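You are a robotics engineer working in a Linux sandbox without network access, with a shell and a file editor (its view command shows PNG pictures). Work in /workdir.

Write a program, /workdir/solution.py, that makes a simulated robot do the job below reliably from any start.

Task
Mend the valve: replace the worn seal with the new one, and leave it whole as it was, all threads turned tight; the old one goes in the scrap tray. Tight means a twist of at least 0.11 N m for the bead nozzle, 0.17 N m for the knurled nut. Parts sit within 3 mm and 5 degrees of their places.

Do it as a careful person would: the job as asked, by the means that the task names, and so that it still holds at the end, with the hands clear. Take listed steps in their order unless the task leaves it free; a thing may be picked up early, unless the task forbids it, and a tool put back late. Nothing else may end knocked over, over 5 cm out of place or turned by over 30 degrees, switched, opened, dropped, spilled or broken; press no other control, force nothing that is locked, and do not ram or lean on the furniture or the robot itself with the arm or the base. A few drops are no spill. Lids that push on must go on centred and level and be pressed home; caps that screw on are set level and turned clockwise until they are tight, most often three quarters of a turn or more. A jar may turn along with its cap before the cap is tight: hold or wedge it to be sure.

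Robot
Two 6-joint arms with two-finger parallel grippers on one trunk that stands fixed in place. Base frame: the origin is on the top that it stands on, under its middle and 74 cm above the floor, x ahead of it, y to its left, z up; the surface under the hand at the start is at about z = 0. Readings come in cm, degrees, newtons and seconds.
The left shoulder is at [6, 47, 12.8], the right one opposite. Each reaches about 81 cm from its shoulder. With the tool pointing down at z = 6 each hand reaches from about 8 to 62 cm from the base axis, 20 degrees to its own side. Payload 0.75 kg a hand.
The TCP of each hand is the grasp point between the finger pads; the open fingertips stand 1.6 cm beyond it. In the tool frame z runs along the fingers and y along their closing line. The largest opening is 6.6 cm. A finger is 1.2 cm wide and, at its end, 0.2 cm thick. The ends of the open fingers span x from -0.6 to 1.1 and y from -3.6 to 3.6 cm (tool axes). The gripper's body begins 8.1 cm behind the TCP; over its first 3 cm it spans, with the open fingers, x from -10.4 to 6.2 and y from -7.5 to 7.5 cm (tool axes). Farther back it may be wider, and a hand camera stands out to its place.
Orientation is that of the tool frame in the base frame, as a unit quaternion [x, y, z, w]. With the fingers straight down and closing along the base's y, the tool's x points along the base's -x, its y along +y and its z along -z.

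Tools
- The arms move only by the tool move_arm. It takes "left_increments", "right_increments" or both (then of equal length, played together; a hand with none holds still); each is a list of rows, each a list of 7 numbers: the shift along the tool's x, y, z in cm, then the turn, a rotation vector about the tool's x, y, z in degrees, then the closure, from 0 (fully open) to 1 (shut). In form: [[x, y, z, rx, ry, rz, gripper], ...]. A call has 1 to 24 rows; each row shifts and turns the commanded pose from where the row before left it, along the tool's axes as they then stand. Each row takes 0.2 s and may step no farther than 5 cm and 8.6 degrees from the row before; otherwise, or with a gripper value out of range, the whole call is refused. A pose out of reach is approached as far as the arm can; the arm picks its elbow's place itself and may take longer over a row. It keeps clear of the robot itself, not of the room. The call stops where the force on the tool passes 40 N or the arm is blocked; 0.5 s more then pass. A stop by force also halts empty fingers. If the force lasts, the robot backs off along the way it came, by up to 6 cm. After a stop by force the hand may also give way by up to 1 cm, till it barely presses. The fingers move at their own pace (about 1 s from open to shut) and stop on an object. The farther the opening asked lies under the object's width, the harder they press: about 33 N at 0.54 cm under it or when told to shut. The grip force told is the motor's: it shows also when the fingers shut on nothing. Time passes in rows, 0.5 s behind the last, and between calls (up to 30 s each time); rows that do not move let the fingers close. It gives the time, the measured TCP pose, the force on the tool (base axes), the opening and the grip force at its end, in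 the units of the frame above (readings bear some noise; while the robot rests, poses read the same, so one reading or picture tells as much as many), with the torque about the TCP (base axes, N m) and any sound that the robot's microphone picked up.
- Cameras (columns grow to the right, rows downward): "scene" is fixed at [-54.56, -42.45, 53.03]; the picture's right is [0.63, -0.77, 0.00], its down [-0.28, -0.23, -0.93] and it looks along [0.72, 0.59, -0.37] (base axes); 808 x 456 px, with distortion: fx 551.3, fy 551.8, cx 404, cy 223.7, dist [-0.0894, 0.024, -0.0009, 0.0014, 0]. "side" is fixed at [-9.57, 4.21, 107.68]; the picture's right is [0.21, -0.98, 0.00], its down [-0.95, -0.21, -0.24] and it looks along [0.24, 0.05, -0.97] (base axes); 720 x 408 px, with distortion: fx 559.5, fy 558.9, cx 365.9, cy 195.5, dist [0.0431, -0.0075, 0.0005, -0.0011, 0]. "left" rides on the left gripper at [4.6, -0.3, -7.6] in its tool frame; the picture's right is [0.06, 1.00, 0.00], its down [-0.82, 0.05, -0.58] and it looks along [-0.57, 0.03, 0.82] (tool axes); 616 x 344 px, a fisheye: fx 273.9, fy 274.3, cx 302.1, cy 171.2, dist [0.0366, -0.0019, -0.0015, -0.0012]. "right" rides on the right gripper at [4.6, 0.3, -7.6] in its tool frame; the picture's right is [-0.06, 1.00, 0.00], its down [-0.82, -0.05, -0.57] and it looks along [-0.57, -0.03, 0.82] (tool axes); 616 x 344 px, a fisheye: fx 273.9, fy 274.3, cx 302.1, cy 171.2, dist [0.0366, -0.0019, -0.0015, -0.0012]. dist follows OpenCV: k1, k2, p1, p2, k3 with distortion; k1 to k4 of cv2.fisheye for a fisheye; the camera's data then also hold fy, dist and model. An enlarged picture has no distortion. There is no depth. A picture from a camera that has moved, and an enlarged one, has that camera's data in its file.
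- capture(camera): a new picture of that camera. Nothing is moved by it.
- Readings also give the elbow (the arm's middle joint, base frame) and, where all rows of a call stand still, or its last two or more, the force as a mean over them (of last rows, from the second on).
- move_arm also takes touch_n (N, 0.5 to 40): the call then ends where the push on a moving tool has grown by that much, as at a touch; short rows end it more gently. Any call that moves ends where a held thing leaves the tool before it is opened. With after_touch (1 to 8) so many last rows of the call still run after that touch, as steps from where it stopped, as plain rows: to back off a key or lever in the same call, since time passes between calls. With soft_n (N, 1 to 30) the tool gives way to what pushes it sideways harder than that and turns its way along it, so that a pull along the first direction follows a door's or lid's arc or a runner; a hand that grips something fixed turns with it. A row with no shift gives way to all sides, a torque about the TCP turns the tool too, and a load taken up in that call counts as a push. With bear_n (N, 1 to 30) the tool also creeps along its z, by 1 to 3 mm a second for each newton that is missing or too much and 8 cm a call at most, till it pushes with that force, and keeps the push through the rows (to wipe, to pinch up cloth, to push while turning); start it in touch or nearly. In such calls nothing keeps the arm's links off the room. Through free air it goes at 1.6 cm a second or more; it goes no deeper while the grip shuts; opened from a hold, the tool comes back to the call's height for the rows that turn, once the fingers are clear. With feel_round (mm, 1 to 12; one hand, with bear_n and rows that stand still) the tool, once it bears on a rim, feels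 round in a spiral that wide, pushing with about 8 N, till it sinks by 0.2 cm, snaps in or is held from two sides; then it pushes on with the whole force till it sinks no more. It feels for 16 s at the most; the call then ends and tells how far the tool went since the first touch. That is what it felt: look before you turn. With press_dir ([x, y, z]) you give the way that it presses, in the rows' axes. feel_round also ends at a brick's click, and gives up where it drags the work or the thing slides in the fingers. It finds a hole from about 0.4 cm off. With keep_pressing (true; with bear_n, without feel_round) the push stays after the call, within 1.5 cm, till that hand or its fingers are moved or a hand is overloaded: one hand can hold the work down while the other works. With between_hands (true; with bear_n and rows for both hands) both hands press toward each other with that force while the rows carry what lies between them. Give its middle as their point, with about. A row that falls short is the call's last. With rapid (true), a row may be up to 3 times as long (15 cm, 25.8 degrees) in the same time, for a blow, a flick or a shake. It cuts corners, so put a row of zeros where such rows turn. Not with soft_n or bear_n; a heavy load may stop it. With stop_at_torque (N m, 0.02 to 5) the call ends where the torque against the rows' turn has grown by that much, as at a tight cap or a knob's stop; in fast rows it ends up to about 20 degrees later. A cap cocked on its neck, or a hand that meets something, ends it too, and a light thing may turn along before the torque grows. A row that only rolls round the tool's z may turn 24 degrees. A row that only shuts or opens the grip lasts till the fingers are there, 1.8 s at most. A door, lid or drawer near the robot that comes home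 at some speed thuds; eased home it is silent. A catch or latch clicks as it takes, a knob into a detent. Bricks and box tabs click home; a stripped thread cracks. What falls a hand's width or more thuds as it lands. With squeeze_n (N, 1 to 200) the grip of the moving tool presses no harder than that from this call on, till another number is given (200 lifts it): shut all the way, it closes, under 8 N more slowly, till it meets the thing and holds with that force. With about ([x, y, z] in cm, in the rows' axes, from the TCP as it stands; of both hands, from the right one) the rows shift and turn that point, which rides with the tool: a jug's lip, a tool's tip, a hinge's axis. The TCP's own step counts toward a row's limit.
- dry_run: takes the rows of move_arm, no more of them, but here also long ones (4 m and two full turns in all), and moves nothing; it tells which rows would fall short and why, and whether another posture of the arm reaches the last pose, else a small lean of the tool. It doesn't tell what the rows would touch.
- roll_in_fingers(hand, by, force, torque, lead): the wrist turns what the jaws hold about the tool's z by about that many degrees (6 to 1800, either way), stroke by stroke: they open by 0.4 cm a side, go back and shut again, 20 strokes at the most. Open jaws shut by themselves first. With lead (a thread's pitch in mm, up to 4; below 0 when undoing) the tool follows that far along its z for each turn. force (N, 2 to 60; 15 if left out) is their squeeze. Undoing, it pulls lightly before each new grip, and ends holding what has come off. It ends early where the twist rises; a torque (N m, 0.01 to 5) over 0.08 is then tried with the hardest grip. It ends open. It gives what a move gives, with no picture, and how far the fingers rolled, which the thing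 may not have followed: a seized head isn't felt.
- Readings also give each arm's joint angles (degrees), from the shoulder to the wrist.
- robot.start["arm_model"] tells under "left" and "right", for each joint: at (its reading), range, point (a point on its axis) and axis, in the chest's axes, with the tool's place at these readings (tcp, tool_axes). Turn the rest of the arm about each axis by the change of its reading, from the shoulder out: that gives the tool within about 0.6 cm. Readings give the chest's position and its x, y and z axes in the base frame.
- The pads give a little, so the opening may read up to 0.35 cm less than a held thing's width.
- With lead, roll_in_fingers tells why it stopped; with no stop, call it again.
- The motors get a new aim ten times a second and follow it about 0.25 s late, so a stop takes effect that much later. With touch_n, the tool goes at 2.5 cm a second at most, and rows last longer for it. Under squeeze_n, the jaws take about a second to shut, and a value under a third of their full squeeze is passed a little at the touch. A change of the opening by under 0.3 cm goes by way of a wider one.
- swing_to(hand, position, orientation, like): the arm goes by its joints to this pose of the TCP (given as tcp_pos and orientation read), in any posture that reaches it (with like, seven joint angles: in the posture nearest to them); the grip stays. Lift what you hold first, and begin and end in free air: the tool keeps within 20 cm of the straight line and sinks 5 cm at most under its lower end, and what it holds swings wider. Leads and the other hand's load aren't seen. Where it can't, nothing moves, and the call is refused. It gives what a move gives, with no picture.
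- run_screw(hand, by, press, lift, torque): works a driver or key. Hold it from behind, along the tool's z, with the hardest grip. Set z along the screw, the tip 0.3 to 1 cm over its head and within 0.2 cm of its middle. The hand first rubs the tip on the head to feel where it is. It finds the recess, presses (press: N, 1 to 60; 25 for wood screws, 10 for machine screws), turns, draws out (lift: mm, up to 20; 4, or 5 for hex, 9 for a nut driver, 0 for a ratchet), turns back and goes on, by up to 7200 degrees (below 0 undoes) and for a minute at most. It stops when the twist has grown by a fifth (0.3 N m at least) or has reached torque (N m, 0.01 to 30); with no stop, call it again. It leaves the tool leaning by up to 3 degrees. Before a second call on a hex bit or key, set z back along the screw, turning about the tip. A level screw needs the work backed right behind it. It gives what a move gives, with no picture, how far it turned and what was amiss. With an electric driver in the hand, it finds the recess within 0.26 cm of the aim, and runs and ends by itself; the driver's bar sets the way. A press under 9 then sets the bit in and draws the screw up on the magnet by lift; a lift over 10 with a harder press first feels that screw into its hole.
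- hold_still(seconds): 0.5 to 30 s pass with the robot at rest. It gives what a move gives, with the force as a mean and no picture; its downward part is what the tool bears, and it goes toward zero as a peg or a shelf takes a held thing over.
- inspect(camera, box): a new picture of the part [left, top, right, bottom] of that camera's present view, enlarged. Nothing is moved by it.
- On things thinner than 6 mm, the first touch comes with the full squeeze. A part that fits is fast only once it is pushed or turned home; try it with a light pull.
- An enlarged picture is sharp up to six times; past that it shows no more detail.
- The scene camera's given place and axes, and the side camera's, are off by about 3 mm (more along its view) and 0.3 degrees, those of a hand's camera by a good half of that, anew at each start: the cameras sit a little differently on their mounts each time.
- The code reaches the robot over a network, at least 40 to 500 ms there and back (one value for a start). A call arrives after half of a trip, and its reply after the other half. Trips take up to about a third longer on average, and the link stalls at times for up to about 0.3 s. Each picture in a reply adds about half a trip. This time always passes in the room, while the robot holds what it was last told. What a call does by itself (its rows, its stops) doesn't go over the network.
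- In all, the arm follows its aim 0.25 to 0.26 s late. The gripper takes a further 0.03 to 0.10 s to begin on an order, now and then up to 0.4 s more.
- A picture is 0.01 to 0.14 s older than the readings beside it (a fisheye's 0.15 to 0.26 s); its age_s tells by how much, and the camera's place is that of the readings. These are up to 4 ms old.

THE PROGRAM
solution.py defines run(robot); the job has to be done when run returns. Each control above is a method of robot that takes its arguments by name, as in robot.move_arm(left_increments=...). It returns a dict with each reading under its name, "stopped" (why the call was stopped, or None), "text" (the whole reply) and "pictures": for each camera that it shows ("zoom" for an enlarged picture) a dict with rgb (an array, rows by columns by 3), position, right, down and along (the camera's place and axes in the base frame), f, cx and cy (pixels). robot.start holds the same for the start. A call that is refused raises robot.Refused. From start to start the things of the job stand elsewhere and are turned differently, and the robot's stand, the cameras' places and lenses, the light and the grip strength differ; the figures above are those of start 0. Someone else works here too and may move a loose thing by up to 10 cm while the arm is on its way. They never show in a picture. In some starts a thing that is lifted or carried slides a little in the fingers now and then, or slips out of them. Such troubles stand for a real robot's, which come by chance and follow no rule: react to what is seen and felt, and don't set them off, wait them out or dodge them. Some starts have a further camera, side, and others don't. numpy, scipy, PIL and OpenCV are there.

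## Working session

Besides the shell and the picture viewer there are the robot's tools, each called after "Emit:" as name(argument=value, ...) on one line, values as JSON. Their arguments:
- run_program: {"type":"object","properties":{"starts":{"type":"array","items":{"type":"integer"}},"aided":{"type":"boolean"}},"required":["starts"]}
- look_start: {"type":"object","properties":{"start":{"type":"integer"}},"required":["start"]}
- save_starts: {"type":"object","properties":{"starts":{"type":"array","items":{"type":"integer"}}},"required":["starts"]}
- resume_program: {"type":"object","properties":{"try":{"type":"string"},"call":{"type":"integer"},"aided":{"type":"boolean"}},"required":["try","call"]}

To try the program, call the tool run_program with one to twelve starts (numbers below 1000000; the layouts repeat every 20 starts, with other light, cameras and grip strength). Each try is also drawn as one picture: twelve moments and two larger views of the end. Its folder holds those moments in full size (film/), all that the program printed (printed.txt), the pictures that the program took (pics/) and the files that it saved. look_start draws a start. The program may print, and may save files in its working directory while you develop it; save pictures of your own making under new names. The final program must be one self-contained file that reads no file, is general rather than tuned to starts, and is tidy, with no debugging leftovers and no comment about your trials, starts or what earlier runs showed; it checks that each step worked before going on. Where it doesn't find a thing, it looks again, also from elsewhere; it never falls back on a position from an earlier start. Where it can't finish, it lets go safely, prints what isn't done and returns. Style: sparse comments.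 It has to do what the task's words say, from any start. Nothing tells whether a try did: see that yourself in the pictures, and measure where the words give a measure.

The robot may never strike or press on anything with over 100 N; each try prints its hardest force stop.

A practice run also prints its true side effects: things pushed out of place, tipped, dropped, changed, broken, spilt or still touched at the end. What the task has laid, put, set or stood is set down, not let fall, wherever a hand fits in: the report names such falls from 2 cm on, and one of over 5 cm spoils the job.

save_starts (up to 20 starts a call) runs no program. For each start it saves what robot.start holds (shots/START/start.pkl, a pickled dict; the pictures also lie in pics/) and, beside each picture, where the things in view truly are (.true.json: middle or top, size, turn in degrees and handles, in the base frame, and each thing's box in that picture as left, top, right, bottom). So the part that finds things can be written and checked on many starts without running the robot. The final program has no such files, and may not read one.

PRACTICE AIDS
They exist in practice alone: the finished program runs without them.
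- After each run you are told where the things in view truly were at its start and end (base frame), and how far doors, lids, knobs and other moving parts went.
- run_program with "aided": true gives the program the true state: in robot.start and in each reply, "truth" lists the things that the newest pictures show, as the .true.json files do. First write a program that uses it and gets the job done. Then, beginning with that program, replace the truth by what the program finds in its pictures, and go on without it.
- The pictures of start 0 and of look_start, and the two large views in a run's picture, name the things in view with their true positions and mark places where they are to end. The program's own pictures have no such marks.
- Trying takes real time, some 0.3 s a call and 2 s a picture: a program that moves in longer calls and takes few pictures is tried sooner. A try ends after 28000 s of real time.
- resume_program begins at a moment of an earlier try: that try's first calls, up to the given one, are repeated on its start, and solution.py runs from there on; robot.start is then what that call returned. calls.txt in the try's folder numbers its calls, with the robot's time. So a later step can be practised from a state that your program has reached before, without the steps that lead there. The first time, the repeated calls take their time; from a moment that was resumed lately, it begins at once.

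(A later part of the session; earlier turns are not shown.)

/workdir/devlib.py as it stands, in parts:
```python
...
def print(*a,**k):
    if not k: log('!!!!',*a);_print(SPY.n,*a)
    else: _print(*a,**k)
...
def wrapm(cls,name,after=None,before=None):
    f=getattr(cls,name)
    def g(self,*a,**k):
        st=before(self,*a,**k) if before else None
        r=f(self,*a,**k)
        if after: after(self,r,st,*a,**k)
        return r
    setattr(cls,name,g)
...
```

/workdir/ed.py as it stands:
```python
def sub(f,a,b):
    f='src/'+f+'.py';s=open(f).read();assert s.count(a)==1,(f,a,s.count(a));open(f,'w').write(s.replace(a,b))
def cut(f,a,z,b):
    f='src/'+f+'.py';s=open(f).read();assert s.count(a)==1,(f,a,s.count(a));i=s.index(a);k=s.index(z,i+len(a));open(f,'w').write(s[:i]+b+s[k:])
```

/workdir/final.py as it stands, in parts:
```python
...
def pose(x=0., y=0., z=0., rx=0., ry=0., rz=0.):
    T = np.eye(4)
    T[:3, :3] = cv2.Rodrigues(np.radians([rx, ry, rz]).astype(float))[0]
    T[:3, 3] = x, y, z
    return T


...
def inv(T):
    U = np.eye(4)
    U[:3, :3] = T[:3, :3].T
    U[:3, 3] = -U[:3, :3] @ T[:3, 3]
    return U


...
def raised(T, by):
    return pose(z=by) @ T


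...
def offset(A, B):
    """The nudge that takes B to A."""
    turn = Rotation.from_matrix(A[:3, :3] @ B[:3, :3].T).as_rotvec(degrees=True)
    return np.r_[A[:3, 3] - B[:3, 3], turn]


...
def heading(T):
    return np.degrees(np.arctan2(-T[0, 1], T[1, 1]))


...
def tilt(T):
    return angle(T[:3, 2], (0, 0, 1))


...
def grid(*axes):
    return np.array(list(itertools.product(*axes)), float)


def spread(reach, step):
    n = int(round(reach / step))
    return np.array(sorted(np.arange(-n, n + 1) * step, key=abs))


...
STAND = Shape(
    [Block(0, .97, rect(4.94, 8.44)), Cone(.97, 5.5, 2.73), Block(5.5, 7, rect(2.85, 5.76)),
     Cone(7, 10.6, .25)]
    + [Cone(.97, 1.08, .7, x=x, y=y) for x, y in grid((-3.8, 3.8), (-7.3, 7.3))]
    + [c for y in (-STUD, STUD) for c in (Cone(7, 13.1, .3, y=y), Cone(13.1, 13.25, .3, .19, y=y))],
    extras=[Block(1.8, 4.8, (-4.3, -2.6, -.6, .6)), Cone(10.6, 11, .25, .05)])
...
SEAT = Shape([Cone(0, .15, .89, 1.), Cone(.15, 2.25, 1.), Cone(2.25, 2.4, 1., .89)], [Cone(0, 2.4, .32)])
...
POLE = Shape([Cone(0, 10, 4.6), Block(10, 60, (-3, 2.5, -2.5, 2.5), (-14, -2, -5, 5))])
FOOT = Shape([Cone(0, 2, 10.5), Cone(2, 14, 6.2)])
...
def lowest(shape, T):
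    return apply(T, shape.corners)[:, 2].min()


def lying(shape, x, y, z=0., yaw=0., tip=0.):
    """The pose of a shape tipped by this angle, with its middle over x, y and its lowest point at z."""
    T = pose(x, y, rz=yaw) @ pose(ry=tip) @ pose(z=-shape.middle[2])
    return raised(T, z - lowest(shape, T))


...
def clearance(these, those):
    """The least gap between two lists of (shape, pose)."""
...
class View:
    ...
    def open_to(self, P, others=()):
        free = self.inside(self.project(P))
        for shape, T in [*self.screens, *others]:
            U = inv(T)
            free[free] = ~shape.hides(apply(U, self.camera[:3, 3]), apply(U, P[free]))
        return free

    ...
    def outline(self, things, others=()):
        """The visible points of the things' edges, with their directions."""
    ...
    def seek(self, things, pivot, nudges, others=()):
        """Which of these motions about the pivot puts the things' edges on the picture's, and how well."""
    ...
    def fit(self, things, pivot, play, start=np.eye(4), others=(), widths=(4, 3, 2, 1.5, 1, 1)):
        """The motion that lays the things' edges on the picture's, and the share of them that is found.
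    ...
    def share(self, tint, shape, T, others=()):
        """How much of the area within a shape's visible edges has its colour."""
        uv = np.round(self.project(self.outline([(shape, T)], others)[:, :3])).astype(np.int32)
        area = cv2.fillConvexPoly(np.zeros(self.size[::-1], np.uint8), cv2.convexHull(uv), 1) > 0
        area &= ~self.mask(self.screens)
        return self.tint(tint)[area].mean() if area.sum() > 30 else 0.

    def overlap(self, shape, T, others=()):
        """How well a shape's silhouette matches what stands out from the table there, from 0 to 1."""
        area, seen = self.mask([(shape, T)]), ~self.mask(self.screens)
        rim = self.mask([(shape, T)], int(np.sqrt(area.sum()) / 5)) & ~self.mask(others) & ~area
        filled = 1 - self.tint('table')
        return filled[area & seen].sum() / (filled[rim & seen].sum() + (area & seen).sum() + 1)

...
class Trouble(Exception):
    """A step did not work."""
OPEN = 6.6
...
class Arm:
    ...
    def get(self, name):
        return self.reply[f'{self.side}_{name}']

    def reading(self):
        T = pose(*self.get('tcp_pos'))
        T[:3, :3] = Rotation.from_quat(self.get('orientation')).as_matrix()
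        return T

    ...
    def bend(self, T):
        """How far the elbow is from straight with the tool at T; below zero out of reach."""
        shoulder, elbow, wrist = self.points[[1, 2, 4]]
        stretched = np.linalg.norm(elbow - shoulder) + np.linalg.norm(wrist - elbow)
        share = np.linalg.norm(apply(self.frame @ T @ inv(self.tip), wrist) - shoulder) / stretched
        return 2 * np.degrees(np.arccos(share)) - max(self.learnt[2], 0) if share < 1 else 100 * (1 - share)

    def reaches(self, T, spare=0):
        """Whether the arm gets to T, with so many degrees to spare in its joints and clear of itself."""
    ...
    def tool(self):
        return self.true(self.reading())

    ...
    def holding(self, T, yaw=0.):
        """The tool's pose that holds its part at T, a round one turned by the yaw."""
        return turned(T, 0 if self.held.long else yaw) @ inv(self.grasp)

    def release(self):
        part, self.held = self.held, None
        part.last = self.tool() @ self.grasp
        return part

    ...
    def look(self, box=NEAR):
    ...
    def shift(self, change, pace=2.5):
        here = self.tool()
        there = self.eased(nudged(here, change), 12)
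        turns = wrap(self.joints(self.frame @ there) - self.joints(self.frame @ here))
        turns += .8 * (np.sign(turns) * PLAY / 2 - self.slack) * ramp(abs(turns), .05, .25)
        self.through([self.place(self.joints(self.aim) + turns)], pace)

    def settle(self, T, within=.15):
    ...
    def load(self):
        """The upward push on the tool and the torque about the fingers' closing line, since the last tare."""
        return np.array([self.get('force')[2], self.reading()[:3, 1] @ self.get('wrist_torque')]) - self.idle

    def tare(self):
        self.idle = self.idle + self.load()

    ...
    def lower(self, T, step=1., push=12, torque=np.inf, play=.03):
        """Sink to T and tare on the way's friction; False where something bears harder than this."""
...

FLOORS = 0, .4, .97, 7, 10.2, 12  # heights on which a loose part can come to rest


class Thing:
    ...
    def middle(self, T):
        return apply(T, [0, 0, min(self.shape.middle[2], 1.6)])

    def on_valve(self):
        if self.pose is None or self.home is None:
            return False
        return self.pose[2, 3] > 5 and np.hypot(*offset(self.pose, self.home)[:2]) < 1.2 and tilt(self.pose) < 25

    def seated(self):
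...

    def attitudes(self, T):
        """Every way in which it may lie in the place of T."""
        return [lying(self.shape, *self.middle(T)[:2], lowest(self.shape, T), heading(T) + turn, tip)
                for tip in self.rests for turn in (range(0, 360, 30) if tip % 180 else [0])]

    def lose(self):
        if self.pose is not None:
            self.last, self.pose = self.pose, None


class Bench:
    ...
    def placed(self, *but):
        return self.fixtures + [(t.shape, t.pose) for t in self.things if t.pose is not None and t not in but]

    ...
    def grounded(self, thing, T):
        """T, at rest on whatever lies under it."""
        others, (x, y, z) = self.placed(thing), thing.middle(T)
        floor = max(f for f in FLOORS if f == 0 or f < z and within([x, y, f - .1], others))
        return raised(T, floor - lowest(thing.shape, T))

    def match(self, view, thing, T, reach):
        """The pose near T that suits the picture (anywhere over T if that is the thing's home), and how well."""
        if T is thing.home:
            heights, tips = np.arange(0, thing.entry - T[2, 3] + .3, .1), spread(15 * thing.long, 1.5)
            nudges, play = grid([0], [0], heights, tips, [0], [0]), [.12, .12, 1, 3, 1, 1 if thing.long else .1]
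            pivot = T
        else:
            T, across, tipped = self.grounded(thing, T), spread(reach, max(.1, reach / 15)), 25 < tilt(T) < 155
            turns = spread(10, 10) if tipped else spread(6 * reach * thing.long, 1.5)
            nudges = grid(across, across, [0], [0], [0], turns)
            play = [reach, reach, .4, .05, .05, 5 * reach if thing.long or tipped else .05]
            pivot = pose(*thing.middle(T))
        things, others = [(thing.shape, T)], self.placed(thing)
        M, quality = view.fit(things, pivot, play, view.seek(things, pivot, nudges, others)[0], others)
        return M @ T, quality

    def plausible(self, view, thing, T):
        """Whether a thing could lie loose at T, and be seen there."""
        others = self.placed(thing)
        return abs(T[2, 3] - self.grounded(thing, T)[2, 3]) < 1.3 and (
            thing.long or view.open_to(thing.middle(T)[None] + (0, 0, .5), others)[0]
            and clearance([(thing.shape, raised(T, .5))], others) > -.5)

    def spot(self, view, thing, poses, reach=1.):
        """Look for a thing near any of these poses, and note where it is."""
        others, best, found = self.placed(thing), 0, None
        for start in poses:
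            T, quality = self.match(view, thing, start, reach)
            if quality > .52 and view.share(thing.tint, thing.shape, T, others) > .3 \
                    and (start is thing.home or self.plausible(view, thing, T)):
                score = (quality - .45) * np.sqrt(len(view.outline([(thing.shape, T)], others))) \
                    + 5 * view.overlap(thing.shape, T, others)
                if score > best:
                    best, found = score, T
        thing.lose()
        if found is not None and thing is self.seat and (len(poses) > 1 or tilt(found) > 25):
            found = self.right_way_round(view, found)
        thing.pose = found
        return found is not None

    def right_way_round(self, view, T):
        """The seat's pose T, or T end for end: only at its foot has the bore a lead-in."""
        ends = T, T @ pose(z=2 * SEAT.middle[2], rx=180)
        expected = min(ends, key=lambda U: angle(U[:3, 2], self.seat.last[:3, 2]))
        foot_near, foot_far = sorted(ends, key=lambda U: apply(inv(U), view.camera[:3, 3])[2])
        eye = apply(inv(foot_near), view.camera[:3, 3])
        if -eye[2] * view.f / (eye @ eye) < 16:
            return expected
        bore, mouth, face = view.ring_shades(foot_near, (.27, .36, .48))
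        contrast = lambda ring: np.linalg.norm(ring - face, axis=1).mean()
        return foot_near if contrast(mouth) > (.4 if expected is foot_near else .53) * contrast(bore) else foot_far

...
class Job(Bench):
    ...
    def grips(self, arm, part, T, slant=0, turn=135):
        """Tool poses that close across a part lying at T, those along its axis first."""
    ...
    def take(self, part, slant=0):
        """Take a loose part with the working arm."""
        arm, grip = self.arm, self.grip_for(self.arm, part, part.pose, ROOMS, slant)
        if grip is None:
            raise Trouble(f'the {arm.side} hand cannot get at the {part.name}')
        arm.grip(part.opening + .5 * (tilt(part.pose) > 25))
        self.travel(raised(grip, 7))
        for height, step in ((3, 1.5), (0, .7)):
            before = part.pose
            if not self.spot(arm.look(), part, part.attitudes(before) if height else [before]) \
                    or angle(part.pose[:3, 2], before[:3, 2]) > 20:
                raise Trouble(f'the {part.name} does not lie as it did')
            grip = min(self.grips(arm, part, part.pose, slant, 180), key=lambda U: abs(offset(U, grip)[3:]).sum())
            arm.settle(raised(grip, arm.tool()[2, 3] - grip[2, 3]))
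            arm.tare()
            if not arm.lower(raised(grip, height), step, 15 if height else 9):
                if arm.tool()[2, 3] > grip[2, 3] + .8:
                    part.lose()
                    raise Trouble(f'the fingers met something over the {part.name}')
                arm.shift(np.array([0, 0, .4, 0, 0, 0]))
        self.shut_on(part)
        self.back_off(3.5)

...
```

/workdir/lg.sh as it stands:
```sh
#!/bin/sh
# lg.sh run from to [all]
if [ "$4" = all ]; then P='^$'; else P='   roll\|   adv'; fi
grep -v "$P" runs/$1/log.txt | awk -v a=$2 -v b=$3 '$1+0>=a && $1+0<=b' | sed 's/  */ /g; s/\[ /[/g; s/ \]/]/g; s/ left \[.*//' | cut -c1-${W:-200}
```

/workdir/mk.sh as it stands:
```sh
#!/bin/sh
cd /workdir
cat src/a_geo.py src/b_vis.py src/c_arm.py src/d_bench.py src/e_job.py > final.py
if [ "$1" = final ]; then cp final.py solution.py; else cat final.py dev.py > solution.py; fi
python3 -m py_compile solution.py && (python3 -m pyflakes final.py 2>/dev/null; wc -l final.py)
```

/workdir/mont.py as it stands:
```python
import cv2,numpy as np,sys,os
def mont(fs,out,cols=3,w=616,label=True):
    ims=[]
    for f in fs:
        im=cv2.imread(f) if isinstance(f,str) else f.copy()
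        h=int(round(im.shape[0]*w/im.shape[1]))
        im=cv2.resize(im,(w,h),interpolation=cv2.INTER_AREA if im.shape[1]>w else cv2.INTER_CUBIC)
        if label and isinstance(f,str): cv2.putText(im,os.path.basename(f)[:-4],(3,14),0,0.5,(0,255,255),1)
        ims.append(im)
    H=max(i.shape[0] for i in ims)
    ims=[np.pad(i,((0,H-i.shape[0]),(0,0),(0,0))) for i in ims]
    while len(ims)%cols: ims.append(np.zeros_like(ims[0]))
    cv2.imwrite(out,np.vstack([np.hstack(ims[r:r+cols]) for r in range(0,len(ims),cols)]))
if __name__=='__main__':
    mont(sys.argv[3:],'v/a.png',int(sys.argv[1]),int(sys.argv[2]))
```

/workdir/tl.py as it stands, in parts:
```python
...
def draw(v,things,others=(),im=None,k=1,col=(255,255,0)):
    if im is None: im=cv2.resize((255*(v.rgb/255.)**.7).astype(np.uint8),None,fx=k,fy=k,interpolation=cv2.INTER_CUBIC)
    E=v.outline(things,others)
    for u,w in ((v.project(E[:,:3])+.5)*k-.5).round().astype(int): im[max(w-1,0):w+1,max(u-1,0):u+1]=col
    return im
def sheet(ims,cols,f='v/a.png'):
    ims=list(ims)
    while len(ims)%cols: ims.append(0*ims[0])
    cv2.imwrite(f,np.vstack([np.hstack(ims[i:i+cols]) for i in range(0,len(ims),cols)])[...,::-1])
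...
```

```bash
cd /workdir && cat > p2.py <<'E'
from ed import *
sub('d_bench','''        return self.pose[2, 3] > 5 and np.hypot(*offset(self.pose, self.home)[:2]) < 1.2 and tilt(self.pose) < 25
''','''        return self.pose[2, 3] > 5 and np.hypot(*offset(self.pose, self.home)[:2]) < 1.2 \\
            and tilt(self.pose) < (25 if self.long else LEANING)
''')
sub('d_bench','''FLOORS = 0, .4, .97, 7, 10.2, 12  # heights on which a loose part can come to rest
''','''FLOORS = 0, .4, .97, 7, 10.2, 12  # heights on which a loose part can come to rest
LEANING = 12  # a part tipped by more than this from its rests leans on something
''')
sub('d_bench','''    def attitudes(self, T):
        """Every way in which it may lie in the place of T."""
        return [lying(self.shape, *self.middle(T)[:2], lowest(self.shape, T), heading(T) + turn, tip)
                for tip in self.rests for turn in (range(0, 360, 30) if tip % 180 else [0])]
''','''    def leans(self, T):
        return not self.long and min(abs(tilt(T) - rest) for rest in self.rests) > LEANING

    def attitudes(self, T, tips=None):
        """Every way in which it may lie in the place of T."""
        return [lying(self.shape, *self.middle(T)[:2], lowest(self.shape, T), heading(T) + turn, tip)
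                for tip in tips or self.rests for turn in (range(0, 360, 30) if tip % 180 else [0])]
''')
cut('d_bench','    def match(self','    def right_way_round','''    def match(self, view, thing, T, reach):
        """The pose near T that suits the picture (anywhere over T if that is the thing's home), and how well."""
        others, across = self.placed(thing), spread(reach, max(.1, reach / 15))
        if T is thing.home:
            heights, tips = np.arange(0, thing.entry - T[2, 3] + .3, .1), spread(15 * thing.long, 1.5)
            nudges, play = grid([0], [0], heights, tips, [0], [0]), [.12, .12, 1, 3, 1, 1 if thing.long else .1]
        elif thing.leans(T):
            T = view.seek([(thing.shape, T)], pose(), grid(across, across, [0], [0], [0], [0]), others)[0] @ T
            nudges = grid(spread(.1, .1), spread(.1, .1), spread(.4, .4), spread(15, 5), spread(15, 5), [0])
            play = [reach, reach, 1, 15, 15, 15]
        else:
            T, tipped = self.grounded(thing, T), 25 < tilt(T) < 155
            turns = spread(10, 10) if tipped else spread(6 * reach * thing.long, 1.5)
            nudges = grid(across, across, [0], [0], [0], turns)
            play = [reach, reach, .4, .05, .05, 5 * reach if thing.long or tipped else .05]
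        things, pivot = [(thing.shape, T)], T if T is thing.home else pose(*thing.middle(T))
        M, quality = view.fit(things, pivot, play, view.seek(things, pivot, nudges, others)[0], others)
        return M @ T, quality

    def plausible(self, view, thing, T):
        """Whether a thing could lie loose at T, and be seen there."""
        others = self.placed(thing)
        if thing.leans(T):
            return -.5 < clearance([(thing.shape, T)], others) < .5
        return abs(T[2, 3] - self.grounded(thing, T)[2, 3]) < 1.3 and (
            thing.long or view.open_to(thing.middle(T)[None] + (0, 0, .5), others)[0]
            and clearance([(thing.shape, raised(T, .5))], others) > -.5)

    def matches(self, view, thing, poses, reach):
        """Score, quality and pose of each good match near these poses."""
        others = self.placed(thing)
        for start in poses:
            T, quality = self.match(view, thing, start, reach)
            if quality > (.62 if thing.leans(T) else .52) and view.share(thing.tint, thing.shape, T, others) > .3 \\
                    and (start is thing.home or self.plausible(view, thing, T)):
                yield (quality - .45) * np.sqrt(len(view.outline([(thing.shape, T)], others))) \\
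                    + 5 * view.overlap(thing.shape, T, others), quality, T

    def spot(self, view, thing, poses, reach=1.):
        """Look for a thing near any of these poses, else leaning on something there, and note where it is."""
        best = lambda matches: max(matches, key=lambda match: match[0], default=(0, 0, None))
        score, quality, found = best(self.matches(view, thing, poses, reach))
        place = raised(thing.home, thing.entry - 1 - thing.home[2, 3]) if poses[0] is thing.home else poses[0]
        if quality < .68 and not thing.long and clearance([(thing.shape, place)], self.placed(thing)) < 2:
            leaning = self.matches(view, thing, thing.attitudes(place, (25, 70, 125, 155)), reach)
            found = best([(score + 1, quality, found), *(m for m in leaning if thing.leans(m[2]))])[2]
        thing.lose()
        if found is not None and thing is self.seat and (len(poses) > 1 or tilt(found) > 25):
            found = self.right_way_round(view, found)
        thing.pose = found
        return found is not None

''')
sub('e_job','''            if not self.spot(arm.look(), part, part.attitudes(before) if height else [before]) \\
''','''            if not self.spot(arm.look(), part, [before] + part.attitudes(before) * (height > 0)) \\
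''')
E
python3 p2.py; cat ed.py; sed -n '231,256p' runs/034_start31/calls.txt | tr '\n' ';'; ls runs/035_start31/ck*
```

```text
def sub(f,a,b):
    f='src/'+f+'.py';s=open(f).read();assert s.count(a)==1,(f,a,s.count(a));open(f,'w').write(s.replace(a,b))
def cut(f,a,z,b):
    f='src/'+f+'.py';s=open(f).read();assert s.count(a)==1,(f,a,s.count(a));i=s.index(a);k=s.index(z,i+len(a));open(f,'w').write(s[:i]+b+s[k:])
231 463.6 s inspect;232 466.0 s move_arm;233 467.4 s move_arm;234 468.8 s move_arm;235 470.2 s move_arm;236 471.6 s move_arm;237 473.0 s move_arm;238 474.2 s move_arm;239 475.8 s move_arm;240 477.2 s move_arm;241 478.4 s move_arm;242 479.6 s move_arm;243 480.8 s move_arm;244 482.1 s move_arm;245 483.3 s move_arm;246 484.5 s move_arm;247 486.6 s move_arm;248 488.0 s move_arm;249 489.4 s move_arm;250 490.6 s move_arm;251 491.6 s move_arm;252 492.8 s hold_still;253 493.0 s inspect;254 495.4 s move_arm;255 496.7 s hold_still;256 496.9 s inspect;runs/035_start31/ck00_call0.pkl
runs/035_start31/ck01_call20.pkl
runs/035_start31/ck02_call50.pkl
runs/035_start31/ck03_call119.pkl
runs/035_start31/ck04_call188.pkl
runs/035_start31/ck05_call228.pkl
runs/035_start31/ck06_call270.pkl
```

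```bash
cd /workdir && python3 - <<'E'
from ed import *
sub('e_job','''            grip = min(self.grips(arm, part, part.pose, slant, 180), key=lambda U: abs(offset(U, grip)[3:]).sum())
''','''            grips = self.grips(arm, part, part.pose, slant + 10 * part.leans(part.pose), 180)
            grip = min(grips, key=lambda U: abs(offset(U, grip)[3:]).sum(), default=grip)
''')
E
cat > cfg.py <<'E'
CFG.update(stop=6,verbose=True,tries=5,resume='/workdir/runs/035_start31/ck05_call228.pkl')
def _hook(job,i):
    if i==5:
        job.seat.lose();job.arm=job.arms[0];a=job.arm;a.aim=raised(a.reading(),.4);a.closure=1-a.get('gripper_width')/OPEN
CFG['hook']=_hook
E
./mk.sh
```

```text
1537 final.py
```

Emit:
resume_program(try="034_start31", call=251, aided=true)

```text
start 31: the program ran to its end; ended at 543 s after 44 calls; force stops 0; side effects: none; picture: runs/036_start31/film.png
truly, at the start (base frame, cm): seal middle [24.7, -16.5, 1.0], turned -149.0 degrees; valve housing middle [25.2, 0.0, 8.6], turned -90.0 degrees; nozzle plate middle [26.0, 0.0, 11.6], turned -90.0 degrees; bead nozzle middle [26.0, 0.0, 14.5], turned -90.0 degrees; knurled nut middle [26.0, 4.6, 13.0], turned -90.0 degrees; knurled nut middle [26.0, -4.6, 13.0], turned -90.0 degrees; scrap tray top [17.5, 33.0, 0.4], turned -90.0 degrees; leaflet middle [51.1, -12.5, 13.3], turned -92.0 degrees; scrap tray middle [17.5, 33.0, 1.3], turned -90.0 degrees
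truly, at the end (base frame, cm): seal middle [24.7, -16.5, 1.0], turned -149.0 degrees; valve housing middle [25.2, 0.0, 8.6], turned -90.0 degrees; needle seat middle [31.8, -15.0, 1.2], turned -95.0 degrees; nozzle plate middle [9.3, -16.5, 1.4], turned -90.0 degrees; bead nozzle middle [9.3, -16.5, 4.3], turned -90.0 degrees; knurled nut middle [20.1, 13.5, 1.0], turned -122.0 degrees; knurled nut middle [18.3, -13.7, 1.0], turned -72.0 degrees; scrap tray top [17.5, 33.0, 0.4], turned -90.0 degrees; leaflet middle [51.1, -12.5, 13.3], turned -92.0 degrees; scrap tray middle [17.5, 33.0, 1.3], turned -90.0 degrees
272 done, real 94
```

```bash
cd /workdir && W=210 ./lg.sh 036_start31 0 999 | grep -v "lower \|lift \|grip "; python3 mont.py 3 400 runs/036_start31/o*.jpg
```

```text
 228 487.8 begin 00:57:13 [26. 0. 0.] ['scene', 'right', 'left', 'side']
 228 487.8 ==== step 5 take off the needle seat real 0 cpu 1
 229 488.8 travel right p[0. 0. 19.] t[-0. -0.] y90.0 miss [-0.1 0.03 -0.12 -0.04 0.33 -0.12] calls 1
 231 490.0 spot needle seat True [0.84, 'sh0.85'] p[-0.09 -0.01 8.97] t[0.1 0.9] y0.0 tilt 1 exp [0. 0. 9.] TRUE [([-0.1, 0.0, 10.2], 10.0, 0)]
 231 490.0 >> pull_off needle seat
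 233 492.9 travel right p[-0.09 0.24 17.3] t[-0. -0.] y90.0 miss [0.06 -0.06 0.05 0.05 0.26 -0.16] calls 1
 235 494.1 sight right True [0.81] corr [-0.01 -0.02 -0.01 -0.02 0.1 -0.02]
 244 506.6 >> withdraw
 252 516.5 >> put 
 256 523.4 travel right p[6.06 -14.74 7.05] t[-0.6 -1.2] y75.0 miss [-0.02 0.05 0.23 0.48 0.01 -0.12] calls 4
 258 524.6 measure needle seat True [0.8, 0.8] slid [-0.03 -0.06 -0.04 0.21 -0.63 -0.] g [0.29 -0.06 3.] slant 0.7 p[5.97 -14.95 4.19] t[-0.2 -1.2] y74.9 TRUE [([5.9, -15.0, 5.3], -5.0, 2)]
 272 542.6 spot needle seat True [0.79, 'sh0.71'] p[5.94 -15. -0.01] t[0. 0.] y75.1 tilt 0 exp [5.98 -15.01 0.] TRUE [([5.8, -15.0, 1.2], -5.0, 0)]
 272 542.6 DONE 00:58:47
 272 542.6 !!!! done, real 94
```

View /workdir/v/a.png

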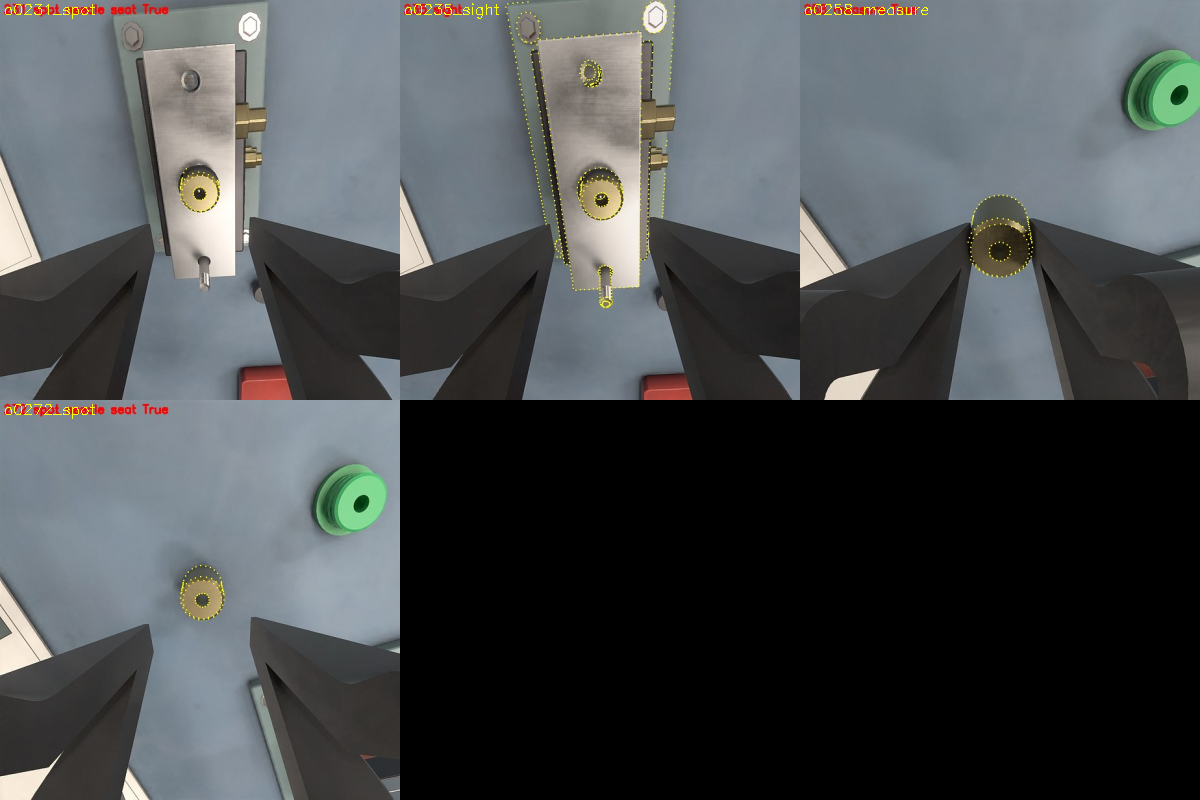

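```bash
cd /workdir && cat tl.py | head -40; cat runs/034_start31/pics/295_zoom.json | head -c 600
```

```text
import sys,pickle,time
exec(open('src/a_geo.py').read()+open('src/b_vis.py').read())
np.set_printoptions(suppress=True,linewidth=220,precision=2)
def views(run):
    L=pickle.load(open(f'runs/{run}/log.pkl','rb'));off,mount,X,seen=pickle.load(open(f'runs/{run}/cal.pkl','rb'));X=X@mount
    out=[]
    for r,p,C,tr in L:
        tool=C@inv(X);v=View(p,C,[(fingers(r['right_gripper_width']),tool)]);v.tool=tool;v.r=r;v.rgb=p['rgb'];v.truth=tr
        v.table=np.array([-.15,.175,4.85]);v.sample_table(grid(range(-30,30,2),range(-30,30,2),[0]),v.table);out.append(v)
    return out
def draw(v,things,others=(),im=None,k=1,col=(255,255,0)):
    if im is None: im=cv2.resize((255*(v.rgb/255.)**.7).astype(np.uint8),None,fx=k,fy=k,interpolation=cv2.INTER_CUBIC)
    E=v.outline(things,others)
    for u,w in ((v.project(E[:,:3])+.5)*k-.5).round().astype(int): im[max(w-1,0):w+1,max(u-1,0):u+1]=col
    return im
def sheet(ims,cols,f='v/a.png'):
    ims=list(ims)
    while len(ims)%cols: ims.append(0*ims[0])
    cv2.imwrite(f,np.vstack([np.hstack(ims[i:i+cols]) for i in range(0,len(ims),cols)])[...,::-1])
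exec(open('src/c_arm.py').read()+open('src/d_bench.py').read()+open('src/e_job.py').read())
import glob
NAMES=['knurled nut','knurled nut','nozzle plate','needle seat','valve housing','worn seal','new seal','scrap tray','leaflet']
SHAPES=[NUT,NUT,PLATE,SEAT,HOUSING,SEAL,SEAL,TRAY,LEAFLET]
def loadv(f):
    d=pickle.load(open(f,'rb'));p=dict(d['meta'],rgb=cv2.imdecode(d['jpg'],1))
    v=View(p,d['camera'],[(fingers(round(d['width'],1)),d['tool'])]);v.tool=d['tool'];v.table=d['table'];v.rgb=p['rgb'];v.d=d;v.name=f
    return v
{"position": [25.85, -4.82, 26.46], "right": [-0.9947, 0.1027, 0.0064], "down": [0.09, 0.8372, 0.5393], "along": [0.05, 0.537, -0.8421], "f": 450.8, "cx": 313.2, "cy": 447.4, "age_s": 0.207}
```

```bash
cd /workdir && cat > t36.py <<'E'
from tl import *
import json
ck=pickle.load(open('runs/035_start31/ck05_call228.pkl','rb'))
st=pickle.load(open('shots/11/start.pkl','rb'));st['arm_model']=ck['model']
class R:
    start=st;Refused=KeyError
    def hold_still(s,**k): return s.reply
    def inspect(s,**k): return dict(pictures=dict(zoom=s.pic))
r=R();job=Job(r)
d=ck['job'];dec=lambda e:job.things[e[1]] if e[0]=='T' else job.arms[e[1]] if e[0]=='A' else e[1]
job.fixtures=list(zip((STAND,POLE,FOOT,FOOT),d['fix']))
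for o,s in zip(job.things+job.arms,d['things']+d['arms']):
    for k,v in s.items(): setattr(o,k,dec(v))
ims=[]
for n,a,w in ((295,0,3.2),(305,1,3.7),(311,1,3.75),(317,1,3.75),(323,0,3.75),(336,0,5),(356,0,5)):
    p=json.load(open(f'runs/034_start31/pics/{n}_zoom.json'));p['rgb']=cv2.imread(f'runs/034_start31/pics/{n}_zoom.png')[...,::-1]
    arm=job.arm=job.arms[a];r.pic=p;r.reply=dict(st);r.reply[arm.side+'_gripper_width']=w
    v=arm.look();v.rgb=p['rgb'];s=job.seat;s.pose=None;s.last=s.home
    out=[]
    for poses,reach in (([s.home],1.),(s.attitudes(pose(-.6,0,10.2)),1.5)):
        t=time.time();s.last=s.home;s.pose=None;ok=job.spot(v,s,poses,reach)
        print(n,ok,ok and (s.middle(s.pose),s.pose[:3,2],round(tilt(s.pose)),job.match(v,s,s.pose,.3)[1].round(2)),'%.1fs'%(time.time()-t))
    ims.append(cv2.resize(draw(v,[(SEAT,s.pose)],job.placed(s)) if ok else v.rgb.copy(),(400,400)))
sheet(ims,4)
E
python3 t36.py
```

```text
295 True (array([-0.65, -0.18, 11.47]), array([-0.58, -0.13,  0.8 ]), 37, np.float64(0.82)) 8.7s
295 True (array([-0.65, -0.18, 11.46]), array([-0.58, -0.13,  0.8 ]), 37, np.float64(0.82)) 14.1s
305 True (array([-0.6 , -0.13, 11.42]), array([-0.59, -0.16,  0.79]), 37, np.float64(0.82)) 10.1s
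305 True (array([-0.6 , -0.13, 11.43]), array([-0.59, -0.16,  0.79]), 37, np.float64(0.81)) 11.9s
311 True (array([ 0.13, -0.53, 11.82]), array([-0.62, -0.09,  0.78]), 39, np.float64(0.81)) 8.5s
311 True (array([ 0.13, -0.53, 11.83]), array([-0.62, -0.09,  0.78]), 39, np.float64(0.8)) 13.4s
317 True (array([-0.06, -0.53, 11.73]), array([-0.62, -0.07,  0.78]), 39, np.float64(0.82)) 9.7s
317 True (array([-0.07, -0.53, 11.73]), array([-0.62, -0.07,  0.78]), 39, np.float64(0.83)) 12.6s
323 True (array([-0.67, -0.15, 11.47]), array([-0.59, -0.13,  0.8 ]), 37, np.float64(0.81)) 7.3s
323 True (array([-0.67, -0.15, 11.48]), array([-0.59, -0.13,  0.8 ]), 37, np.float64(0.81)) 10.8s
336 True (array([-0.64, -0.19, 11.48]), array([-0.58, -0.13,  0.8 ]), 36, np.float64(0.82)) 9.3s
336 True (array([-0.63, -0.19, 11.48]), array([-0.58, -0.13,  0.8 ]), 36, np.float64(0.83)) 13.5s
356 True (array([-0.64, -0.15, 11.36]), array([-0.58, -0.13,  0.8 ]), 37, np.float64(0.81)) 8.4s
356 True (array([-0.64, -0.15, 11.36]), array([-0.58, -0.13,  0.8 ]), 37, np.float64(0.81)) 12.3s
```

View /workdir/v/a.png

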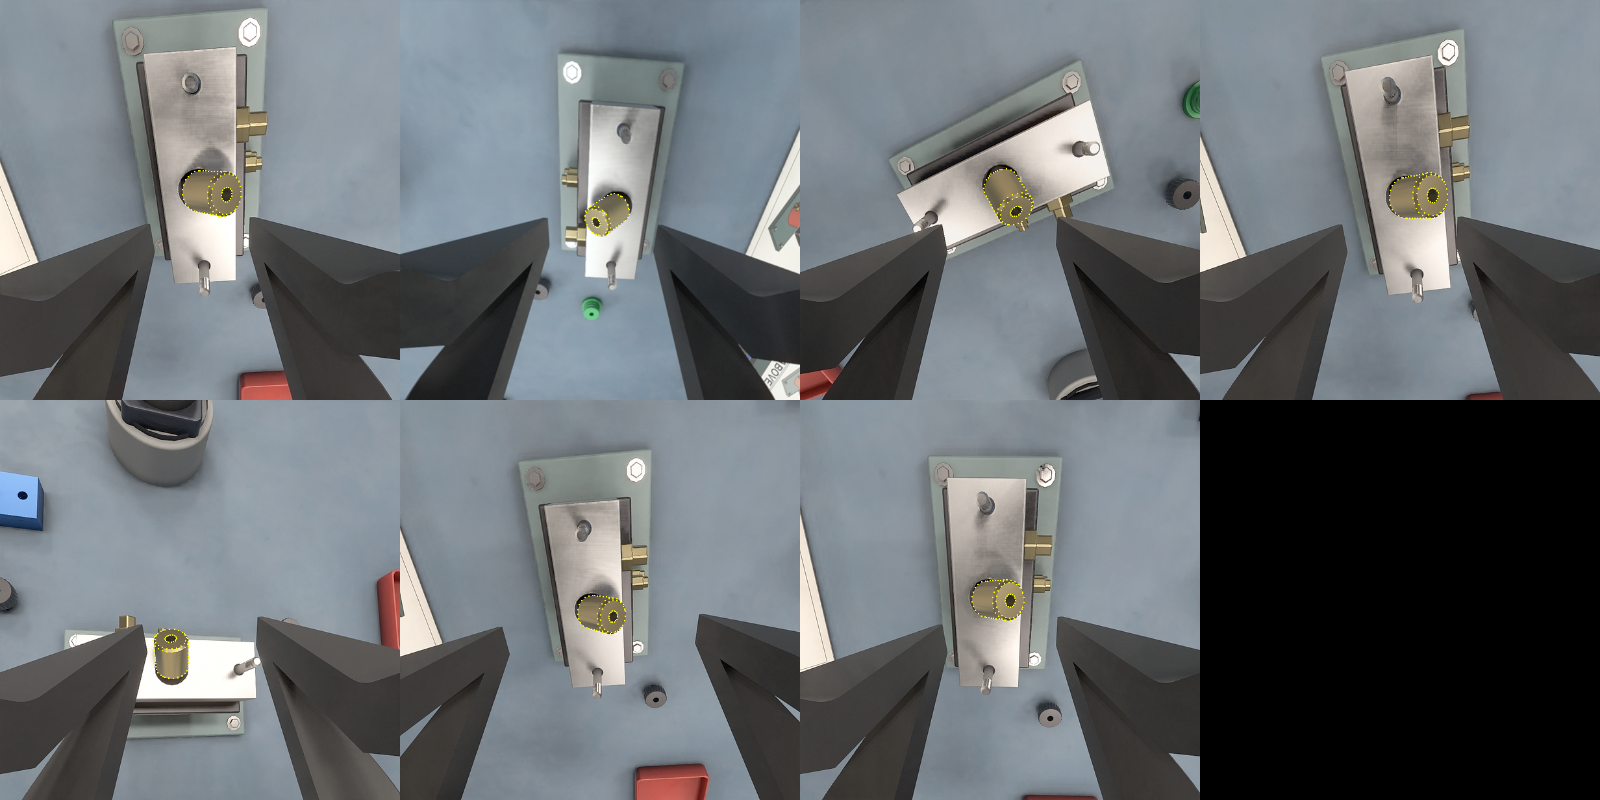

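```bash
cd /workdir && cat > cfg_cock.py <<'E'
CFG.update(stop=9,verbose=True,tries=8)
_done=set();_R=np.random.default_rng()
def _mishap(job,*a,**k):
    arm=job.arm;part=arm.held
    if part.name in _done: return
    _done.add(part.name)
    if part.long:
        if _R.random()<.5: return
        arm.shift(np.r_[_R.normal(0,.25,2),0,0,0,0]);mode='long'
    else:
        at=lambda z:arm.holding(raised(part.home,z-part.home[2,3]),heading(arm.tool()))
        if part.name=='needle seat' and _R.random()<.75 or _R.random()<.4:
            mode='cock';arm.tare();arm.lower(at(part.entry-.35),.4,6)
            a=_R.uniform(0,6.28);F=pose(*(arm.tool()@arm.grasp)[:3,3]);U=arm.tool()
            for k in range(8):
                W=F@pose(rx=30*np.cos(a),ry=30*np.sin(a))@inv(F)@U
                if arm.reaches(W,3) and arm.bend(W)>22: break
                a+=.8
            for t in (10,20,30): arm.settle(F@pose(rx=t*np.cos(a),ry=t*np.sin(a))@inv(F)@U,.2)
        else:
            mode='drop';arm.shift(np.r_[_R.normal(0,.45,2),0,0,0,0])
    w=arm.get('gripper_width');arm.release();arm.grip(w+1.5);log('TESTDROP',part.name,mode)
    raise Trouble('test drop')
wrapm(Job,'park',None,_mishap)
E
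cp cfg_cock.py cfg.py; ./mk.sh
```

```text
1537 final.py
```

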